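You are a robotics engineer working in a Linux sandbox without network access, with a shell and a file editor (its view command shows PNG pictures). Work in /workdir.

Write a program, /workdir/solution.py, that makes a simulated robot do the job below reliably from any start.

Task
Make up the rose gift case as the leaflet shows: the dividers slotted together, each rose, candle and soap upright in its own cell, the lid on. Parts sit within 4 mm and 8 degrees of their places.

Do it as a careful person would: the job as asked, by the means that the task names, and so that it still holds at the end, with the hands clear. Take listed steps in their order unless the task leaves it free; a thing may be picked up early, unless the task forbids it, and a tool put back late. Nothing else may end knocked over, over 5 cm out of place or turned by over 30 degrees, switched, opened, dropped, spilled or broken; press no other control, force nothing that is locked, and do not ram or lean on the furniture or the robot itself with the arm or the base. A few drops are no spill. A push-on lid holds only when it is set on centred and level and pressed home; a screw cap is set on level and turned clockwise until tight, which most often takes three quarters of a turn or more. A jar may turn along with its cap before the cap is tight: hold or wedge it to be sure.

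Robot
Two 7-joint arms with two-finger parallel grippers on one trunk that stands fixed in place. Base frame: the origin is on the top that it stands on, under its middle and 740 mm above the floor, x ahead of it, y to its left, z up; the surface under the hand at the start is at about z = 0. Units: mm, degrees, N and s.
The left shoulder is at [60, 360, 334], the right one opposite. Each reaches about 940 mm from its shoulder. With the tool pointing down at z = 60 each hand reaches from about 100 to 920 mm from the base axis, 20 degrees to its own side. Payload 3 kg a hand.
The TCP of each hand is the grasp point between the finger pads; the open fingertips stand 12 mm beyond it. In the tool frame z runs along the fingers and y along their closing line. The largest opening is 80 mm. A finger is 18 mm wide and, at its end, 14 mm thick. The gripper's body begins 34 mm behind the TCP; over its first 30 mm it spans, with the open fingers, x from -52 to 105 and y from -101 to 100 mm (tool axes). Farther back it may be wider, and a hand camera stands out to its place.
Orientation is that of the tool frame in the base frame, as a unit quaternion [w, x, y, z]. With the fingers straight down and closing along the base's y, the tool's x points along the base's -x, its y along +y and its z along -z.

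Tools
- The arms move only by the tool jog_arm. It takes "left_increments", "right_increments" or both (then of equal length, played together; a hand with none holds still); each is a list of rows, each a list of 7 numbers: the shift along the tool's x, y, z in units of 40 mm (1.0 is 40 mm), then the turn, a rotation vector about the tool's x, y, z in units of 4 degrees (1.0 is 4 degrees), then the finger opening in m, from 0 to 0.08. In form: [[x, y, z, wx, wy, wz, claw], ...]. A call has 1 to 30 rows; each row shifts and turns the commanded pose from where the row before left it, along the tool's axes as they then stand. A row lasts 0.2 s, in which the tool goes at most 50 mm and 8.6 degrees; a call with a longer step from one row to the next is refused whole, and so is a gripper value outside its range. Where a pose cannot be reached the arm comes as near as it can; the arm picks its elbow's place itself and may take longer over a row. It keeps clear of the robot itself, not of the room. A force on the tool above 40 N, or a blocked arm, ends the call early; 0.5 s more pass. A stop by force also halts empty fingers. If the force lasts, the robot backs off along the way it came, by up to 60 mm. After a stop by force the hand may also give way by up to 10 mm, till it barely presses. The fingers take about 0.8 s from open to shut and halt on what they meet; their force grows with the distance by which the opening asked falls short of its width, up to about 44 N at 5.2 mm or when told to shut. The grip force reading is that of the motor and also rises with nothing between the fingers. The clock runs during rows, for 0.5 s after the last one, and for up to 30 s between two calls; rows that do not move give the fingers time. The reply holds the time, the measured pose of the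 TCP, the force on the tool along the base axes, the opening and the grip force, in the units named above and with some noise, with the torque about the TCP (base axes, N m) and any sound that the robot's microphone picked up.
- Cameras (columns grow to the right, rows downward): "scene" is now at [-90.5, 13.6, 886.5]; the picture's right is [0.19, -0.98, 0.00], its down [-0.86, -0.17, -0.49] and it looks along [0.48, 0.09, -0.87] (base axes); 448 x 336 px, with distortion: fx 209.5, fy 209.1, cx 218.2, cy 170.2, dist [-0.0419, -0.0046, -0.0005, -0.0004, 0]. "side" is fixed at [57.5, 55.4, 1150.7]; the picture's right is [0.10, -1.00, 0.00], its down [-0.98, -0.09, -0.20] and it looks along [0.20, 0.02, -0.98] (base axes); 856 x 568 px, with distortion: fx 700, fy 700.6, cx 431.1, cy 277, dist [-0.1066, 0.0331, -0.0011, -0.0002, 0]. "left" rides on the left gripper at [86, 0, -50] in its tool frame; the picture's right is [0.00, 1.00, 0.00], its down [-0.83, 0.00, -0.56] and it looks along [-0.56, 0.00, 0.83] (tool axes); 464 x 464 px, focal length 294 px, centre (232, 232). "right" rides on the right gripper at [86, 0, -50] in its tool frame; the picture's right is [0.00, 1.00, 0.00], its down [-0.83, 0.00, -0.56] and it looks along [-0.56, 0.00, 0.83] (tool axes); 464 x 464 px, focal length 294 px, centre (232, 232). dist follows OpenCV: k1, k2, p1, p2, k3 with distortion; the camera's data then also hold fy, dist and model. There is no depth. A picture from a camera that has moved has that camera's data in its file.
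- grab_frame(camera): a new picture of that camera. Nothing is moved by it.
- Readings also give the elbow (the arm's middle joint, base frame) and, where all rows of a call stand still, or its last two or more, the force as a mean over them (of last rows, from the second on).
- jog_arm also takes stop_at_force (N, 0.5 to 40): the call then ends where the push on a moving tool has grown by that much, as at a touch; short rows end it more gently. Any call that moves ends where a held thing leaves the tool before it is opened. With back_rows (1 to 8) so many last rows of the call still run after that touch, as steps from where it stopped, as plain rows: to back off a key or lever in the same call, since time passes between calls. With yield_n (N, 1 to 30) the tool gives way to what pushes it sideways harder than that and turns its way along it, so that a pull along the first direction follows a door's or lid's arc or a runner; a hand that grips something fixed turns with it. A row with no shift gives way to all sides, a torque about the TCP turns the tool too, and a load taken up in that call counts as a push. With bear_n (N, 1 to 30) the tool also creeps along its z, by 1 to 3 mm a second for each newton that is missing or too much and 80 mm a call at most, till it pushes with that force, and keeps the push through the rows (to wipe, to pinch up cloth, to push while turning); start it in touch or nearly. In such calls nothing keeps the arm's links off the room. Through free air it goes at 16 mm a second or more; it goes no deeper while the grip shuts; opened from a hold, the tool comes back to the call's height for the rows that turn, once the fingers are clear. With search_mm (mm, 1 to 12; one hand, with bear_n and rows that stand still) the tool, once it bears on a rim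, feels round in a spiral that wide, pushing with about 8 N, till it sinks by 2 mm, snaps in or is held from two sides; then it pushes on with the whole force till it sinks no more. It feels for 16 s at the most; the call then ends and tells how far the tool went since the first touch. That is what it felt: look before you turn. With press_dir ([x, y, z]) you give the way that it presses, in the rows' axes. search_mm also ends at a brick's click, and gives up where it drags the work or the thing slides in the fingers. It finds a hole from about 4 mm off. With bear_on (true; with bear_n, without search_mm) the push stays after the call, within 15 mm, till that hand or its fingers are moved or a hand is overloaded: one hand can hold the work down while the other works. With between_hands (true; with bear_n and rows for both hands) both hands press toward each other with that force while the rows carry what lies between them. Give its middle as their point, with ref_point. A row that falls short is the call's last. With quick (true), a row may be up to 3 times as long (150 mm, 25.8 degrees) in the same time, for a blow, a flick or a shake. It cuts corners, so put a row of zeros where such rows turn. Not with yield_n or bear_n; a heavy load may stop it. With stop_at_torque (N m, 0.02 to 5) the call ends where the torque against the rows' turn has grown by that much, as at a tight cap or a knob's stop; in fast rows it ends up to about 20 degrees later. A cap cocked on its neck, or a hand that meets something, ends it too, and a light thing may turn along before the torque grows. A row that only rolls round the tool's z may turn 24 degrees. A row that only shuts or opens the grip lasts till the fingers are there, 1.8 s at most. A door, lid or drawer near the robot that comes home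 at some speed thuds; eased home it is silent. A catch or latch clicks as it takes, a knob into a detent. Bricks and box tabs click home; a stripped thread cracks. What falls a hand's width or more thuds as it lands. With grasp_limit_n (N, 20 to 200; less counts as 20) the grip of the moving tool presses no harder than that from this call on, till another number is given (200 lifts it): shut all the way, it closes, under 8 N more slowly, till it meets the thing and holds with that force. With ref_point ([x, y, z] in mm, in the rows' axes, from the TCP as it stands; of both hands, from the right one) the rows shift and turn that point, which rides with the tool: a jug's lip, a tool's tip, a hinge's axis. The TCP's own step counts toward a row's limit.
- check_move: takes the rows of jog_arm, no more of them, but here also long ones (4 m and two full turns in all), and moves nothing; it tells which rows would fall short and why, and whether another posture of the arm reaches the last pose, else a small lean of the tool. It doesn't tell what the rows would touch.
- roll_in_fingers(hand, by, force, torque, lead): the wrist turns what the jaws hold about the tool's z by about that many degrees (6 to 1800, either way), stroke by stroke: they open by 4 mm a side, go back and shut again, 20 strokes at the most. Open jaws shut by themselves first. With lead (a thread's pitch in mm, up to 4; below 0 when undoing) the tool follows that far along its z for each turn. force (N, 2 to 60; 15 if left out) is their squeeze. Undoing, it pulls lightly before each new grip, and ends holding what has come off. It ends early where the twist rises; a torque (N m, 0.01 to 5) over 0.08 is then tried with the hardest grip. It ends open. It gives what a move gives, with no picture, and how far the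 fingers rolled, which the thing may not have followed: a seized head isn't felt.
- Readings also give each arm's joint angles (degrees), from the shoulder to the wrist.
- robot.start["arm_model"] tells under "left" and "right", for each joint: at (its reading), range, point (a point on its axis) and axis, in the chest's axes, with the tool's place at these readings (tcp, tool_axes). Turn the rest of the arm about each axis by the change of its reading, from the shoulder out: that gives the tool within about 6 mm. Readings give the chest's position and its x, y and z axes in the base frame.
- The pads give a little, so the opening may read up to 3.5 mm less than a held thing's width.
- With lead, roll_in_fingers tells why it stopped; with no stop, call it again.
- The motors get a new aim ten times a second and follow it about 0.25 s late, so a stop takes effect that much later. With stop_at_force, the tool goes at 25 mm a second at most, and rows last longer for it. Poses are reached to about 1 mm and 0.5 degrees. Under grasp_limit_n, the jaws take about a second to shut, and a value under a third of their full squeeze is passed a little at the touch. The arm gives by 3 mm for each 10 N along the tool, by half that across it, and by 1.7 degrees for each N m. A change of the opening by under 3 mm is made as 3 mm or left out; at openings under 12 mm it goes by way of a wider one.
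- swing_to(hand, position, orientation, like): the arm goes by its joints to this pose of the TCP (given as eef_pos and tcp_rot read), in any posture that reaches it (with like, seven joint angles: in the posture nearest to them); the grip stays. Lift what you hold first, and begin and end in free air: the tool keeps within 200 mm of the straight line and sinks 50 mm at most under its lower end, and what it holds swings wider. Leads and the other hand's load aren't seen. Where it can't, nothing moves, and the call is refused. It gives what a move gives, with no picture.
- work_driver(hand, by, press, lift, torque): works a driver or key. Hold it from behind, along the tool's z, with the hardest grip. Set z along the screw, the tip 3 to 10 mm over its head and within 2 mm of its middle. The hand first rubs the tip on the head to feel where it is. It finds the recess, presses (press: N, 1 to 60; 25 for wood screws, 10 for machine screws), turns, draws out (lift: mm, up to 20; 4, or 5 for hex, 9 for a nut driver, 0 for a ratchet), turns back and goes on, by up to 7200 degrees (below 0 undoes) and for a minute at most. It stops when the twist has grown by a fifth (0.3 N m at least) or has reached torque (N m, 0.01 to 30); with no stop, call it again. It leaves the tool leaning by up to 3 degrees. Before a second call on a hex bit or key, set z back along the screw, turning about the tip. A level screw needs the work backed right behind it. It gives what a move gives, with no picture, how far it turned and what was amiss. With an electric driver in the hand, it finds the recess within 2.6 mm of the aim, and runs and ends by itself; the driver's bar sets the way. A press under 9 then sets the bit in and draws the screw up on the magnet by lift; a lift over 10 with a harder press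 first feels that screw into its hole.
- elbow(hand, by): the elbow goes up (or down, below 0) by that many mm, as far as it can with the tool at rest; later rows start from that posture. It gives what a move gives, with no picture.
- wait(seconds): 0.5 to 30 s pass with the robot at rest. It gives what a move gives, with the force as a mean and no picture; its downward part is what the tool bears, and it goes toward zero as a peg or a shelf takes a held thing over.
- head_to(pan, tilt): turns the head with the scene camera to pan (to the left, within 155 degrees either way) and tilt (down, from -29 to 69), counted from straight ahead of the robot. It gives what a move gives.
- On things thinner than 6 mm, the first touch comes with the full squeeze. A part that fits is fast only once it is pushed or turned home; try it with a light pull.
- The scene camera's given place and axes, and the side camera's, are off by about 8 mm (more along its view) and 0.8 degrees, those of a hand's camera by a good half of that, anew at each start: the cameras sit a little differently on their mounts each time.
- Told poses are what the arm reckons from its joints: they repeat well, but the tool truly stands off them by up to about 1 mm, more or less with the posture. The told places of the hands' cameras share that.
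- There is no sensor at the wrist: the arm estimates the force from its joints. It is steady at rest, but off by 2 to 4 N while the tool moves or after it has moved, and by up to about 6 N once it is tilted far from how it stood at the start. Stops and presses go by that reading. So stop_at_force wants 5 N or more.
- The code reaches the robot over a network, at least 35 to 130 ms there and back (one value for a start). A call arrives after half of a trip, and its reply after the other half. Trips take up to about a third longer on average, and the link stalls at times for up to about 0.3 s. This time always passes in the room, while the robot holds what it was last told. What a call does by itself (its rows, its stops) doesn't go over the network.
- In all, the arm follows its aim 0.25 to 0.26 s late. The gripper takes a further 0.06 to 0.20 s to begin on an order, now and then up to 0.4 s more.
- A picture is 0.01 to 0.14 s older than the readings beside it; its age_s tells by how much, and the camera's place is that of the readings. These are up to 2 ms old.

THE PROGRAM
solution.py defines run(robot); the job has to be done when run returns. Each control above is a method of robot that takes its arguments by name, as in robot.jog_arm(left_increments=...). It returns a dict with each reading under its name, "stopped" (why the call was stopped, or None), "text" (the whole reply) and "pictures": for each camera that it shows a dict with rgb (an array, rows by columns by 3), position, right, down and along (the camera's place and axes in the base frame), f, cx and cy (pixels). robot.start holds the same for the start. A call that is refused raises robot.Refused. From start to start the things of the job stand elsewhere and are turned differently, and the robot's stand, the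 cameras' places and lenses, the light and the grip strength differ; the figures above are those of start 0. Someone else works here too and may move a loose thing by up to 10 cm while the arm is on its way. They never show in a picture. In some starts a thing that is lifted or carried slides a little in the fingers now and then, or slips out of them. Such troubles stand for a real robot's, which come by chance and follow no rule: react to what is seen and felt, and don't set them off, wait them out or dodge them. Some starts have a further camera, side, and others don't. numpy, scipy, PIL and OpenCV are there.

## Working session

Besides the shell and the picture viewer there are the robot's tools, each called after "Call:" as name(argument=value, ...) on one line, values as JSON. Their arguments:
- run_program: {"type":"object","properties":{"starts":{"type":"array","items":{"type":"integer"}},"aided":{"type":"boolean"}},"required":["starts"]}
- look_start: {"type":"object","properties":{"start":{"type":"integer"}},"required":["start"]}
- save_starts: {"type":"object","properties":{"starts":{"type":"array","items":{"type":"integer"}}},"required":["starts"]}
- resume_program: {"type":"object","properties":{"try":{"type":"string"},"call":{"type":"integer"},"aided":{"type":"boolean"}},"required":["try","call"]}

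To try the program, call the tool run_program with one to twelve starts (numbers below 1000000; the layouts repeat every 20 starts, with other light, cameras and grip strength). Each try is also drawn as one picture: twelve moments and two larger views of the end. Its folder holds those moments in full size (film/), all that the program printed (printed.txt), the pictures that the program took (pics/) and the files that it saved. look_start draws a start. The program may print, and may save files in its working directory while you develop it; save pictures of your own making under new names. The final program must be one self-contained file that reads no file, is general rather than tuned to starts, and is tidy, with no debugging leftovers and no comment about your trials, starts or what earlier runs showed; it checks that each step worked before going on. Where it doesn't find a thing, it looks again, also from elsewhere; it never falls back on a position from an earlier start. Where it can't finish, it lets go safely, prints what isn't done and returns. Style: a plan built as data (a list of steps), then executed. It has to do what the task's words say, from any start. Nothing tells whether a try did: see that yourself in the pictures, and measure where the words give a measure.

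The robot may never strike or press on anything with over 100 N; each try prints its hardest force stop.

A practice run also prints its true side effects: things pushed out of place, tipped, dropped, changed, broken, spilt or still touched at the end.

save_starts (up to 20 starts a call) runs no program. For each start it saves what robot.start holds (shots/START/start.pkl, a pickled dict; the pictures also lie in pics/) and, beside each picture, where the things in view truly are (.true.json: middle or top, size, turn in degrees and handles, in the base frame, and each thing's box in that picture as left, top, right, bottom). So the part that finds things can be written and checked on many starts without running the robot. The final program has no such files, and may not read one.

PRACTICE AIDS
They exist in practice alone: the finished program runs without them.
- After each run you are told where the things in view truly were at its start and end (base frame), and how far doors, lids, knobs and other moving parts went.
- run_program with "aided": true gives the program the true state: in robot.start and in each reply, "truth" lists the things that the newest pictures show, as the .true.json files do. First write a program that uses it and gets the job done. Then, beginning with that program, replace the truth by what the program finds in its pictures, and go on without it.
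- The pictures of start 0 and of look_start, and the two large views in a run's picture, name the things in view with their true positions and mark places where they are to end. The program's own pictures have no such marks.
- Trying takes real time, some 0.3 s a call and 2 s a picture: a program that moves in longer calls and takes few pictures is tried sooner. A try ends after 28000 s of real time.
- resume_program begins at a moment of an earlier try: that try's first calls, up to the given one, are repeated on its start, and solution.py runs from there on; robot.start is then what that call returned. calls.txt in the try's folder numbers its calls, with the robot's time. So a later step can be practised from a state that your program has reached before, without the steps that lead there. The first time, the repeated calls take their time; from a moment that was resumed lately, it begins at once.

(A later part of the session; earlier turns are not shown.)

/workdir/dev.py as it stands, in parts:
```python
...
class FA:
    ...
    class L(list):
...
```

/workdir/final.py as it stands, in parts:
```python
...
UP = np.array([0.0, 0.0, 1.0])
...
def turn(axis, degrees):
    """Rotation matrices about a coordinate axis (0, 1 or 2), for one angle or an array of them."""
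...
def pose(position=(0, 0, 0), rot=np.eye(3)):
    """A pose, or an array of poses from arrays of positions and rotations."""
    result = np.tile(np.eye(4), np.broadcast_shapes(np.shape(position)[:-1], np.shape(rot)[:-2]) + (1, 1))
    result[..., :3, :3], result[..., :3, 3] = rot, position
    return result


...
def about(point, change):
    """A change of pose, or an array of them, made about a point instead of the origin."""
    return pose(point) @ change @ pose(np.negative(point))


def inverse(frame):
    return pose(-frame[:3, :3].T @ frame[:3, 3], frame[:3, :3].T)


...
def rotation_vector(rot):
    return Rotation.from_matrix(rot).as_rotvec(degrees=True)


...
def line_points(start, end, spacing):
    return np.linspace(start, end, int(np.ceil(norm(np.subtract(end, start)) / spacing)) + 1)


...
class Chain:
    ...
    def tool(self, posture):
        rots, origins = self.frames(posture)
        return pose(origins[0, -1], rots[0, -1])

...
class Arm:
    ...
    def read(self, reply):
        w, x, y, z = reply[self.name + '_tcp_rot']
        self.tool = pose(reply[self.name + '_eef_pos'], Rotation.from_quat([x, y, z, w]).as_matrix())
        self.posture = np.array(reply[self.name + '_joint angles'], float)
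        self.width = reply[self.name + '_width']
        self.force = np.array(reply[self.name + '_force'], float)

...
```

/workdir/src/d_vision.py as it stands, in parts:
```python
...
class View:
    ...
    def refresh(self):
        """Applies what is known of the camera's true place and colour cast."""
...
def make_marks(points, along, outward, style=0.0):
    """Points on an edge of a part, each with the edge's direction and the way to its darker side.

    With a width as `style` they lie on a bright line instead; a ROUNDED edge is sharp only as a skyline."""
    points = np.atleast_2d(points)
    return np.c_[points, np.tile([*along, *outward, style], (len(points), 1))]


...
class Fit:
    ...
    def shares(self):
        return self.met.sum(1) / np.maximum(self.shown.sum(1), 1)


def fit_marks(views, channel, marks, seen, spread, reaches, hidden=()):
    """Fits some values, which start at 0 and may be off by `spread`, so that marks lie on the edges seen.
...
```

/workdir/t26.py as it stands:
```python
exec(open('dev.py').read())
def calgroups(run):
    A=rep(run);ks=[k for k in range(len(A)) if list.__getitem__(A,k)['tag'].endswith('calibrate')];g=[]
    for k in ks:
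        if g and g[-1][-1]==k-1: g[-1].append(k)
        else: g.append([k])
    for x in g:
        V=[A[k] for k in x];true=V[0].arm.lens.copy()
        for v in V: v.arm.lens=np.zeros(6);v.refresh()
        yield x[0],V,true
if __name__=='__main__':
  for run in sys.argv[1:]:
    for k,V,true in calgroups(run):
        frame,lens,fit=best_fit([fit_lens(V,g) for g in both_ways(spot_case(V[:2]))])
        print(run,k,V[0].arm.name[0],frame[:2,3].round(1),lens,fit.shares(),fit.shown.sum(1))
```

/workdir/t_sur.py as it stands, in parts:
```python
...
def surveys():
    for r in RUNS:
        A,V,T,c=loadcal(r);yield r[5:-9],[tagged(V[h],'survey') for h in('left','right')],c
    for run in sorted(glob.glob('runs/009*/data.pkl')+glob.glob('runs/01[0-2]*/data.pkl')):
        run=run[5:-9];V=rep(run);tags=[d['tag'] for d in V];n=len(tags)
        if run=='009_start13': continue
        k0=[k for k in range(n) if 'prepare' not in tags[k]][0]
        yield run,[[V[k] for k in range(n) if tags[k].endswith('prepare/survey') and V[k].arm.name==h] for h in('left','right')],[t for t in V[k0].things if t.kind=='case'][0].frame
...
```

```bash
cd /workdir && cat > t31.py <<'E'
from copy import copy
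exec(open('t26.py').read().split("if __name__")[0])
def pad_marks(opening,a=9.4,tip=10.1):
    edge=opening/2+a
    return np.vstack([np.vstack([make_marks(line_points((9,s*edge,-3),(9,s*edge,8),0.6),UP,(0,-s,0)),make_marks(line_points((9,s*(edge-7),tip),(9,s*(edge-1.5),tip),0.3),(0,1,0),-UP)]) for s in (1,-1)])
def fit_pads(views):
    view=copy(views[0])
    view.gray,view.free=np.mean([each.rgb.mean(2) for each in views],0),np.ones_like(view.free)
    def change(x): return about(view.tool[:3,3],pose(x[:3],turn(2,x[3])))
    fit=fit_marks([view],'gray',pad_marks(view.width),lambda x,_:inverse(view.camera)@change(x)@view.tool,[3,3,3,2],(10,6,3,2))
    lens=inverse(view.told)@inverse(change(fit.values))@view.camera
    return np.r_[lens[:3,3],rotation_vector(lens[:3,:3])],fit,view
if __name__=='__main__':
  out=[];L={};ims=[]
  for run in sorted(glob.glob('runs/009*')+glob.glob('runs/01*')):
    run=run[5:]
    try: G=list(calgroups(run))[-2:]
    except Exception as e: continue
    for k,V,true in G:
        for v in V: v.arm.lens=true;v.refresh()
        lens,fit,view=fit_pads(V);d=fit.values[:3]@V[0].tool[:3,:3]
        print(run,V[0].arm.name[0],d,fit.values[3].round(2),fit.shares(),true,lens);out.append([*d,fit.values[3],*true,*lens]);L[run,V[0].arm.name]=lens
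  out=np.array(out);print(out.mean(0),out.std(0),sep='\n');pickle.dump(L,open('v/lens.pkl','wb'))
E
python3 t31.py
```

```text
009_start13 r [-3.28 -0.94  0.36] -1.75 [0.38] [0. 0. 0. 0. 0. 0.] [-0.81 -2.36 -2.22  0.1   0.26 -1.73]
009_start13 r [-2.36 -1.71  1.95] 1.9 [0.34] [0. 0. 0. 0. 0. 0.] [ 3.6  -0.92 -2.85 -0.1  -0.29  1.87]
009_start2 l [ 0.41 -0.16 -0.4 ] 0.2 [1.] [ 1.84  1.72 -0.54 -0.05  0.18 -0.09] [ 2.19  1.86  0.02 -0.04  0.15  0.11]
009_start2 r [-0.18  0.87 -1.36] 0.43 [1.] [ 1.5   1.35  7.7  -0.13  0.11 -0.23] [ 1.02  0.41  8.74 -0.15  0.06  0.2 ]
009_start4 l [ 0.53 -0.73  0.67] -0.99 [1.] [ 7.83 -1.56  6.54 -0.04 -0.1   1.23] [ 7.6  -0.96  6.31 -0.09  0.05  0.26]
009_start4 r [-0.73 -1.76 -0.41] 0.38 [1.] [-0.37  1.53 10.09  0.08 -0.22 -0.55] [ 1.73  0.69 10.02  0.07 -0.26 -0.17]
009_start7 l [ 1.02 -0.17 -0.33] -0.39 [1.] [ 0.77 -2.35 -2.73 -0.23 -0.36  0.23] [ 0.56 -1.72 -1.87 -0.25 -0.31 -0.15]
009_start7 r [-1.42 -0.42 -1.05] -0.21 [1.] [ 0.95 -2.07 -4.11  0.32 -0.25  1.  ] [ 1.16 -3.83 -4.04  0.33 -0.23  0.79]
010_start0 l [-0.22 -0.91 -0.14] -0.31 [1.] [-0.56  3.74  2.54 -0.02  0.61  0.4 ] [ 0.07  3.47  2.54 -0.03  0.65  0.09]
010_start0 r [-0.87  0.1  -0.21] -0.08 [1.] [ 0.33 -3.   -2.19 -0.44 -0.03 -0.25] [ 0.14 -3.83 -2.51 -0.44 -0.02 -0.33]
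010_start13 l [ 0.08 -1.06 -0.34] -0.31 [1.] [ 2.07 -3.39  4.89  0.32  0.04  0.47] [ 2.81 -3.55  5.23  0.3   0.09  0.17]
010_start13 r [0.04 0.38 0.36] 0.49 [1.] [-2.03 -2.77 11.33  0.13 -0.46 -0.38] [-1.92 -2.6  11.07  0.11 -0.53  0.1 ]
010_start4 l [-2.83  2.14 -5.64] 5.69 [0.25] [0. 0. 0. 0. 0. 0.] [ 3.83 -5.    2.84  0.28 -0.79  5.63]
010_start4 r [ 0.16 -0.47 -0.39] 0.44 [1.] [ 0.75  1.21 10.04 -0.06 -0.22 -0.58] [ 1.63  1.11 10.46 -0.08 -0.29 -0.15]
010_start7 l [ 1.01 -1.05  0.23] -0.62 [1.] [-0.17 -2.6  -2.54 -0.29 -0.32  0.41] [ 0.27 -1.68 -2.15 -0.31 -0.24 -0.21]
010_start7 r [-1.45 -0.91 -0.9 ] -0.18 [1.] [ 0.92 -1.99 -4.19  0.36 -0.27  1.01] [ 1.64 -3.69 -4.27  0.37 -0.25  0.83]
012_start11 l [ 0.14 -0.79 -0.36] -0.46 [1.] [-3.61  4.44  8.11 -0.08  0.42  0.32] [-3.21  4.35  8.5  -0.1   0.48 -0.13]
012_start11 r [ 0.31 -0.32 -0.28] -0.13 [1.] [ 5.    1.72 -2.78 -0.1   0.16  0.28] [ 5.2   1.82 -2.38 -0.09  0.18  0.16]
012_start13 l [ 0.   -1.15 -0.03] -0.34 [1.] [ 1.82 -3.47  5.05  0.32  0.09  0.3 ] [ 2.62 -3.52  5.08  0.31  0.14 -0.03]
012_start13 r [-0.47  0.03  0.1 ] 0.36 [1.] [-1.98 -2.52 11.34  0.19 -0.43 -0.29] [-1.65 -2.89 11.01  0.17 -0.48  0.06]
012_start15 l [ 0.62 -1.11  0.37] -0.16 [1.] [ 2.66 -2.73  6.44 -0.51  0.4   0.14] [ 3.62 -2.03  6.49 -0.52  0.43 -0.01]
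012_start15 r [-0.07  0.33 -0.28] 0.73 [1.] [-0.22  2.38 -6.13  0.   -0.08 -0.41] [ 0.14  2.1  -5.91 -0.03 -0.19  0.31]
012_start4 l [ 1.21 -1.4   0.62] -0.66 [1.] [ 6.54 -2.62  5.99 -0.33  0.04  0.79] [ 7.3  -1.4   6.17 -0.36  0.13  0.14]
012_start4 r [ 0.23 -0.84 -0.27] 0.1 [1.] [ 1.3   1.2   9.99 -0.05 -0.43 -0.15] [ 2.23  1.24 10.34 -0.05 -0.44 -0.06]
013_start0 l [-0.38 -0.18  0.02] 0.11 [1.] [-0.26  3.79  2.66 -0.02  0.64  0.13] [ 0.01  3.49  2.43 -0.02  0.63  0.24]
013_start0 r [-1.32 -0.32 -0.52] -0.11 [1.] [-0.07 -2.45 -2.17 -0.39  0.03 -0.14] [ 0.14 -3.83 -2.49 -0.38  0.04 -0.25]
013_start3 l [ 0.42 -0.05 -0.32] -0.12 [1.] [ 4.06 -1.6  -2.5  -0.22  0.07  0.27] [ 3.98 -1.46 -1.99 -0.23  0.09  0.15]
013_start3 r [-0.45 -0.71  0.15] -0.4 [1.] [-6.96  1.76 -3.49 -0.   -0.2   0.3 ] [-6.63  1.55 -3.88  0.02 -0.14 -0.09]
013_start6 l [ 0.54 -0.97 -0.27] -0.33 [1.] [ -0.24   2.79 -16.27   0.05   0.53   0.3 ] [  0.42   3.06 -15.73   0.04   0.57  -0.03]
013_start6 r [-0.5  -0.5  -1.05] -0.32 [1.] [ 0.92  3.48  8.01  0.22 -0.42  0.06] [ 1.13  2.49  8.59  0.23 -0.37 -0.26]
013_start7 l [ 0.55 -0.29 -0.16] -0.03 [1.] [-0.19 -1.95 -2.47 -0.14 -0.21 -0.16] [ 0.07 -1.59 -2.03 -0.15 -0.21 -0.19]
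013_start7 r [-1.08 -0.5  -1.17] 0.41 [1.] [ 0.92 -2.43 -4.26  0.27 -0.18  0.42] [ 1.84 -4.   -3.89  0.25 -0.24  0.82]
014_start12 l [-0.04 -0.09 -0.55] 0.18 [1.] [-3.15 -0.16 -0.7   0.28 -0.22 -0.39] [-2.88 -0.5  -0.28  0.29 -0.24 -0.22]
014_start12 r [ 0.57  0.57 -0.4 ] 0.48 [1.] [ 0.45  2.25  8.16 -0.21  0.29 -0.22] [ 0.31  2.47  8.83 -0.23  0.22  0.25]
014_start3 l [-0.41 -0.78 -0.1 ] -0.61 [1.] [ 3.97 -1.09 -2.28 -0.13  0.04  0.71] [ 4.14 -1.59 -2.41 -0.16  0.13  0.11]
014_start3 r [ 0.34 -0.18 -0.14] -0.22 [1.] [-6.44  1.25 -3.5  -0.11 -0.27  0.07] [-6.47  1.49 -3.2  -0.1  -0.24 -0.15]
014_start6 l [ 0.31 -1.11 -0.26] -0.54 [1.] [ -0.25   3.26 -16.26   0.09   0.48   0.53] [  0.35   3.32 -15.85   0.06   0.55  -0.01]
014_start6 r [-0.79 -0.41 -1.19] -0.15 [1.] [ 0.8   3.61  7.98  0.25 -0.37 -0.09] [ 1.08  2.29  8.52  0.26 -0.35 -0.24]
016_start3 l [-0.05  0.02 -0.43] -0.12 [1.] [ 3.92 -1.04 -2.49 -0.1   0.1   0.18] [ 3.79 -1.34 -2.15 -0.11  0.12  0.07]
016_start3 r [ 0.21 -0.15  0.07] 0.15 [1.] [-6.79  1.36 -3.62 -0.09 -0.15 -0.1 ] [-6.5   1.55 -3.56 -0.09 -0.17  0.04]
016_start7 l [ 0.57 -0.24 -0.38] -0.29 [1.] [ 0.17 -1.88 -2.6  -0.14 -0.33  0.07] [ 0.11 -1.65 -1.95 -0.16 -0.29 -0.22]
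016_start7 r [-1.08 -0.77 -1.09] -0.08 [1.] [ 1.16 -2.48 -4.22  0.26 -0.35  0.95] [ 1.85 -3.99 -3.93  0.26 -0.33  0.88]
017_start10 l [ 0.15 -0.85 -0.31] -0.31 [1.] [ 1.07  1.4  -1.2   0.09  0.15  0.6 ] [ 1.64  1.32 -0.86  0.07  0.19  0.3 ]
017_start10 r [-0.52  1.36 -0.74] 0.37 [1.] [-1.53 -2.35 -6.86  0.03 -0.29 -0.11] [-2.5  -3.25 -6.53  0.01 -0.34  0.26]
017_start11 l [ 0.22 -1.35 -0.32] -1.04 [1.] [-3.34  4.17  8.2  -0.14  0.19  1.01] [-2.89  4.15  8.63 -0.18  0.33 -0.02]
017_start11 r [0.48 0.18 0.03] 0.45 [1.] [ 4.83  1.74 -2.62 -0.15  0.26 -0.25] [ 5.08  2.16 -2.36 -0.17  0.19  0.2 ]
017_start12 l [-0.41 -0.51 -0.34] 0.08 [1.] [-3.47  0.08 -0.68  0.33 -0.16 -0.33] [-2.88 -0.44 -0.64  0.34 -0.17 -0.25]
017_start12 r [ 0.76 -0.4   0.26] 0.07 [1.] [-0.1   1.71  8.17 -0.27  0.32  0.13] [ 0.36  2.48  8.38 -0.27  0.31  0.2 ]
017_start8 l [ 1.03 -1.41 -0.02] -0.76 [1.] [-0.93  0.88  9.59 -0.34 -0.05  0.37] [-0.22  1.66 10.21 -0.39  0.06 -0.37]
017_start8 r [ 0.14 -0.42  0.3 ] -0.11 [1.] [ 2.96  3.6  -5.53 -0.04 -0.28  0.06] [ 3.28  3.89 -5.7  -0.04 -0.27 -0.05]
[-0.18 -0.44 -0.33  0.02  0.34  0.16  0.88 -0.02 -0.03  0.16  0.81 -0.18  1.06 -0.03 -0.03  0.18]
[0.92 0.72 0.94 0.97 2.92 2.36 6.44 0.21 0.28 0.43 3.02 2.63 6.48 0.22 0.32 0.9 ]
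```

```bash
cd /workdir && grep -B9 'fingers met' runs/017_start12/log.txt runs/017_start8/log.txt | cut -c19-260; grep -B8 -A3 'left the tool' runs/017_start11/log.txt | cut -c1-200 | head -30
```

```text
og.txt-  ## 158 swing r 216.6 [ 399.9 -470.1  560.5] [ 46 -48 -36 115 -26 105  32] 0 F [-0.9  1.3 -0.4] w 11.9  
og.txt-  ## 159 jog_a l 219.0 [399.5 469.7 559.6] [-13 -33  -4 117  -2  96   4] 2 F [ 1.8  0.4 -0.9] w 12.2  
og.txt-  ## 160 swing l 222.2 [498.3 -97.1 265.3] [ 44  18   3 104  -3  58 -10] 0 F [-0.2  2.4  0.4] w 12.2  
og.txt-  ## 161 swing l 223.6 [ 269.2 -274.4   92.3] [ 68  39   5  99  -4  42 -15] 0 F [ 0.3  1.3 -0.2] w 12.2  
og.txt-  pic 31 attempt/take
og.txt-divider [ 0.  -0.6  0.2] 58 58 0.1
og.txt-  ## 165 jog_a l 226.7 [ 269.1 -276.9   71.3] [ 68  41   5  98  -5  41 -15] 2 F [ 0.5  1.4 -0.4] w 12.2  
og.txt-  ## 166 jog_a l 228.1 [ 269.5 -276.1   60.3] [ 68  43   5  98  -5  40 -15] 8 F [ 1.   1.4 -1.3] w 12.2 stopped in row 4 (left hand): the force on the tool changed by as much as was asked; the commanded pose now lies on the row's line,
og.txt-  ## 167 jog_a l 229.3 [ 269.9 -275.6   91.3] [ 67  39   5  99  -5  42 -15] 3 F [-0.6  1.8 -0.7] w 12.2  
og.txt:TROUBLE the fingers met something on their way to the short divider

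g.txt-hold left red rose [309.3 -19.2  25.5] [ 0.  0. 39.] 180.0 -106.37 [ 52.8  10.1   3.6 146.4  -1.6  23.5 -47.2]
g.txt-  ## 871 swing r 1159.0 [ 418.2 -454.6  545.9] [ -9 -31  -4 117  -1  95   4] 0 F [ 2.1  0.7 -0.7] w 53.1  
g.txt-  ## 872 swing r 1159.8 [ 399.7 -470.2  560. ] [-13 -33  -3 117  -2  96   4] 0 F [ 0.4  0.9 -0.5] w 53.1  
g.txt-  ## 873 jog_a l 1160.8 [400.3 470.4 560.2] [-13 -33  -3 117  -2  96   4] 2 F [1.8 1.  1. ] w 52.7  
g.txt-  ## 874 swing l 1163.2 [397.1  24.3 170.4] [ 38   3   7 142  -2  35 -39] 0 F [1.  0.4 0.3] w 52.7  
g.txt-  ## 875 swing l 1164.3 [309.1 -19.3 104.7] [ 53  10   3 146  -1  23 -47] 0 F [ 1.7  0.8 -0.2] w 52.7  
g.txt-  ## 877 jog_a l 1165.3 [309.4 -18.9  83.4] [ 53  14   3 146  -2  20 -47] 2 F [1.9 0.1 0.2] w 52.7  
g.txt-  ## 878 jog_a l 1167.6 [309.4 -18.6  51.3] [ 53  19   3 145  -3  16 -46] 8 F [1.5 0.5 0.5] w 52.7 stopped in row 8 (left hand): the force on the tool changed by as much as was asked; the commanded pose now lies on the row's line, as fa
g.txt-  ## 879 jog_a l 1169.0 [309.5 -19.  105. ] [ 52  10   4 146  -2  23 -47] 4 F [2.3 0.4 0.3] w 52.7  
g.txt:TROUBLE the fingers met something on their way to the red rose
  pic 100 attempt/take
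round (array([-0.1, -0. , -0. ]), np.float64(0.4484279887373539), np.float32(0.9763491))
  ## 644 jog_a r 914.7 [ 515.7 -284.8   84.8] [  7  17   2 136   5  39   4] 2 F [-1.2  0.2  1. ] w 55.9  
  ## 645 jog_a r 916.9 [ 510.3 -284.3   45.5] [  7  23   2 136   6  34   4] 8 F [-0.6  0.7  2.4] w 55.9  
  ## 646 jog_a r 917.6 [ 510.3 -283.    45.7] [  8  23   1 136   5  34   5] 1 F [-0.9 -0.1  0.2] w 55.9  
  ## 647 jog_a r 919.3 [ 510.3 -282.9   45.6] [  8  23   2 136   5  34   4] 2 F [-0.6 -0.4  0.3] w 39.5  
gripped 39.5
  ## 648 jog_a r 920.3 [ 509.6 -283.    57.5] [  8  21   1 136   5  35   5] 2 F [-1.9  1.1 -2.4] w 39.5  
  ## 649 jog_a r 921.5 [ 509.9 -282.8  106.9] [  8  14   1 137   5  42   5] 4 F [-1.3 -0.1 -1.1] w 26.0 stopped in row 4 (right hand): the held thing left the tool; the commanded pose is now the measu
TROUBLE the right arm stopped in row 4 (right hand): the held thing left the tool; the commanded pose is now the measured one
  ## 650 jog_a r 922.7 [ 509.9 -282.6  130.2] [  8  10   1 137   4  44   6] 3 F [-1.7  1.  -2.5] w 0.0  
===== soap at (0, -1)
  state 18 call 650 
```

```bash
cd /workdir && ls && wc -l src/* && cat build.sh && cat t31.py
```

```text
build.sh
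dev.py
dev_case.py
e.py
e1.py
e2.py
e3.py
e4.py
e5.py
e6.py
e7.py
ed.py
feas.py
final.py
kin_test.py
lg.sh
lib0.py
mont.py
off.py
p1.py
par.sh
pics
runs
sets.py
sh.py
shots
show.py
solution.py
src
src_012
src_015
src_016
start0
t1.py
t10.py
t11.py
t12.py
t13.py
t14.py
t15.py
t16.py
t17.py
t18.py
t19.py
t2.py
t20.py
t21.py
t22.py
t23.py
t24.py
t25.py
t26.py
t27.py
t28.py
t29.py
t3.py
t30.py
t31.py
t4.py
t5.py
t6.py
t7.py
t8.py
t9.py
t_dbg.py
t_exh.py
t_plan.py
t_plan2.py
t_sur.py
truth.py
v
x
   272 src/a_geom.py
   391 src/b_motion.py
    77 src/c_parts.py
    74 src/collect.py
   161 src/d2_fallen.py
   558 src/d_vision.py
   320 src/e_scene.py
   671 src/f_job.py
    27 src/probe.py
    76 src/z_dev.py
  2627 total
# sh build.sh [experiment.py] [RUN STATE]
cd /workdir; cat src/a_geom.py src/b_motion.py src/c_parts.py src/d_vision.py src/d2_fallen.py src/e_scene.py src/f_job.py > final.py; cat final.py src/z_dev.py $1 > solution.py
if [ -n "$2" ]; then python3 - $2 $3 <<'P'
import pickle,zlib,base64,sys
d=pickle.load(open(f'runs/{sys.argv[1]}/data.pkl','rb'))['states'][int(sys.argv[2])]
open('solution.py','a').write('\nRESUME=%r\n'%base64.b64encode(zlib.compress(pickle.dumps(d))).decode());print('call',d['call'])
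P
fi
python3 -c "import ast;ast.parse(open('solution.py').read())"
from copy import copy
exec(open('t26.py').read().split("if __name__")[0])
def pad_marks(opening,a=9.4,tip=10.1):
    edge=opening/2+a
    return np.vstack([np.vstack([make_marks(line_points((9,s*edge,-3),(9,s*edge,8),0.6),UP,(0,-s,0)),make_marks(line_points((9,s*(edge-7),tip),(9,s*(edge-1.5),tip),0.3),(0,1,0),-UP)]) for s in (1,-1)])
def fit_pads(views):
    view=copy(views[0])
    view.gray,view.free=np.mean([each.rgb.mean(2) for each in views],0),np.ones_like(view.free)
    def change(x): return about(view.tool[:3,3],pose(x[:3],turn(2,x[3])))
    fit=fit_marks([view],'gray',pad_marks(view.width),lambda x,_:inverse(view.camera)@change(x)@view.tool,[3,3,3,2],(10,6,3,2))
    lens=inverse(view.told)@inverse(change(fit.values))@view.camera
    return np.r_[lens[:3,3],rotation_vector(lens[:3,:3])],fit,view
if __name__=='__main__':
  out=[];L={};ims=[]
  for run in sorted(glob.glob('runs/009*')+glob.glob('runs/01*')):
    run=run[5:]
    try: G=list(calgroups(run))[-2:]
    except Exception as e: continue
    for k,V,true in G:
        for v in V: v.arm.lens=true;v.refresh()
        lens,fit,view=fit_pads(V);d=fit.values[:3]@V[0].tool[:3,:3]
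        print(run,V[0].arm.name[0],d,fit.values[3].round(2),fit.shares(),true,lens);out.append([*d,fit.values[3],*true,*lens]);L[run,V[0].arm.name]=lens
  out=np.array(out);print(out.mean(0),out.std(0),sep='\n');pickle.dump(L,open('v/lens.pkl','wb'))
```

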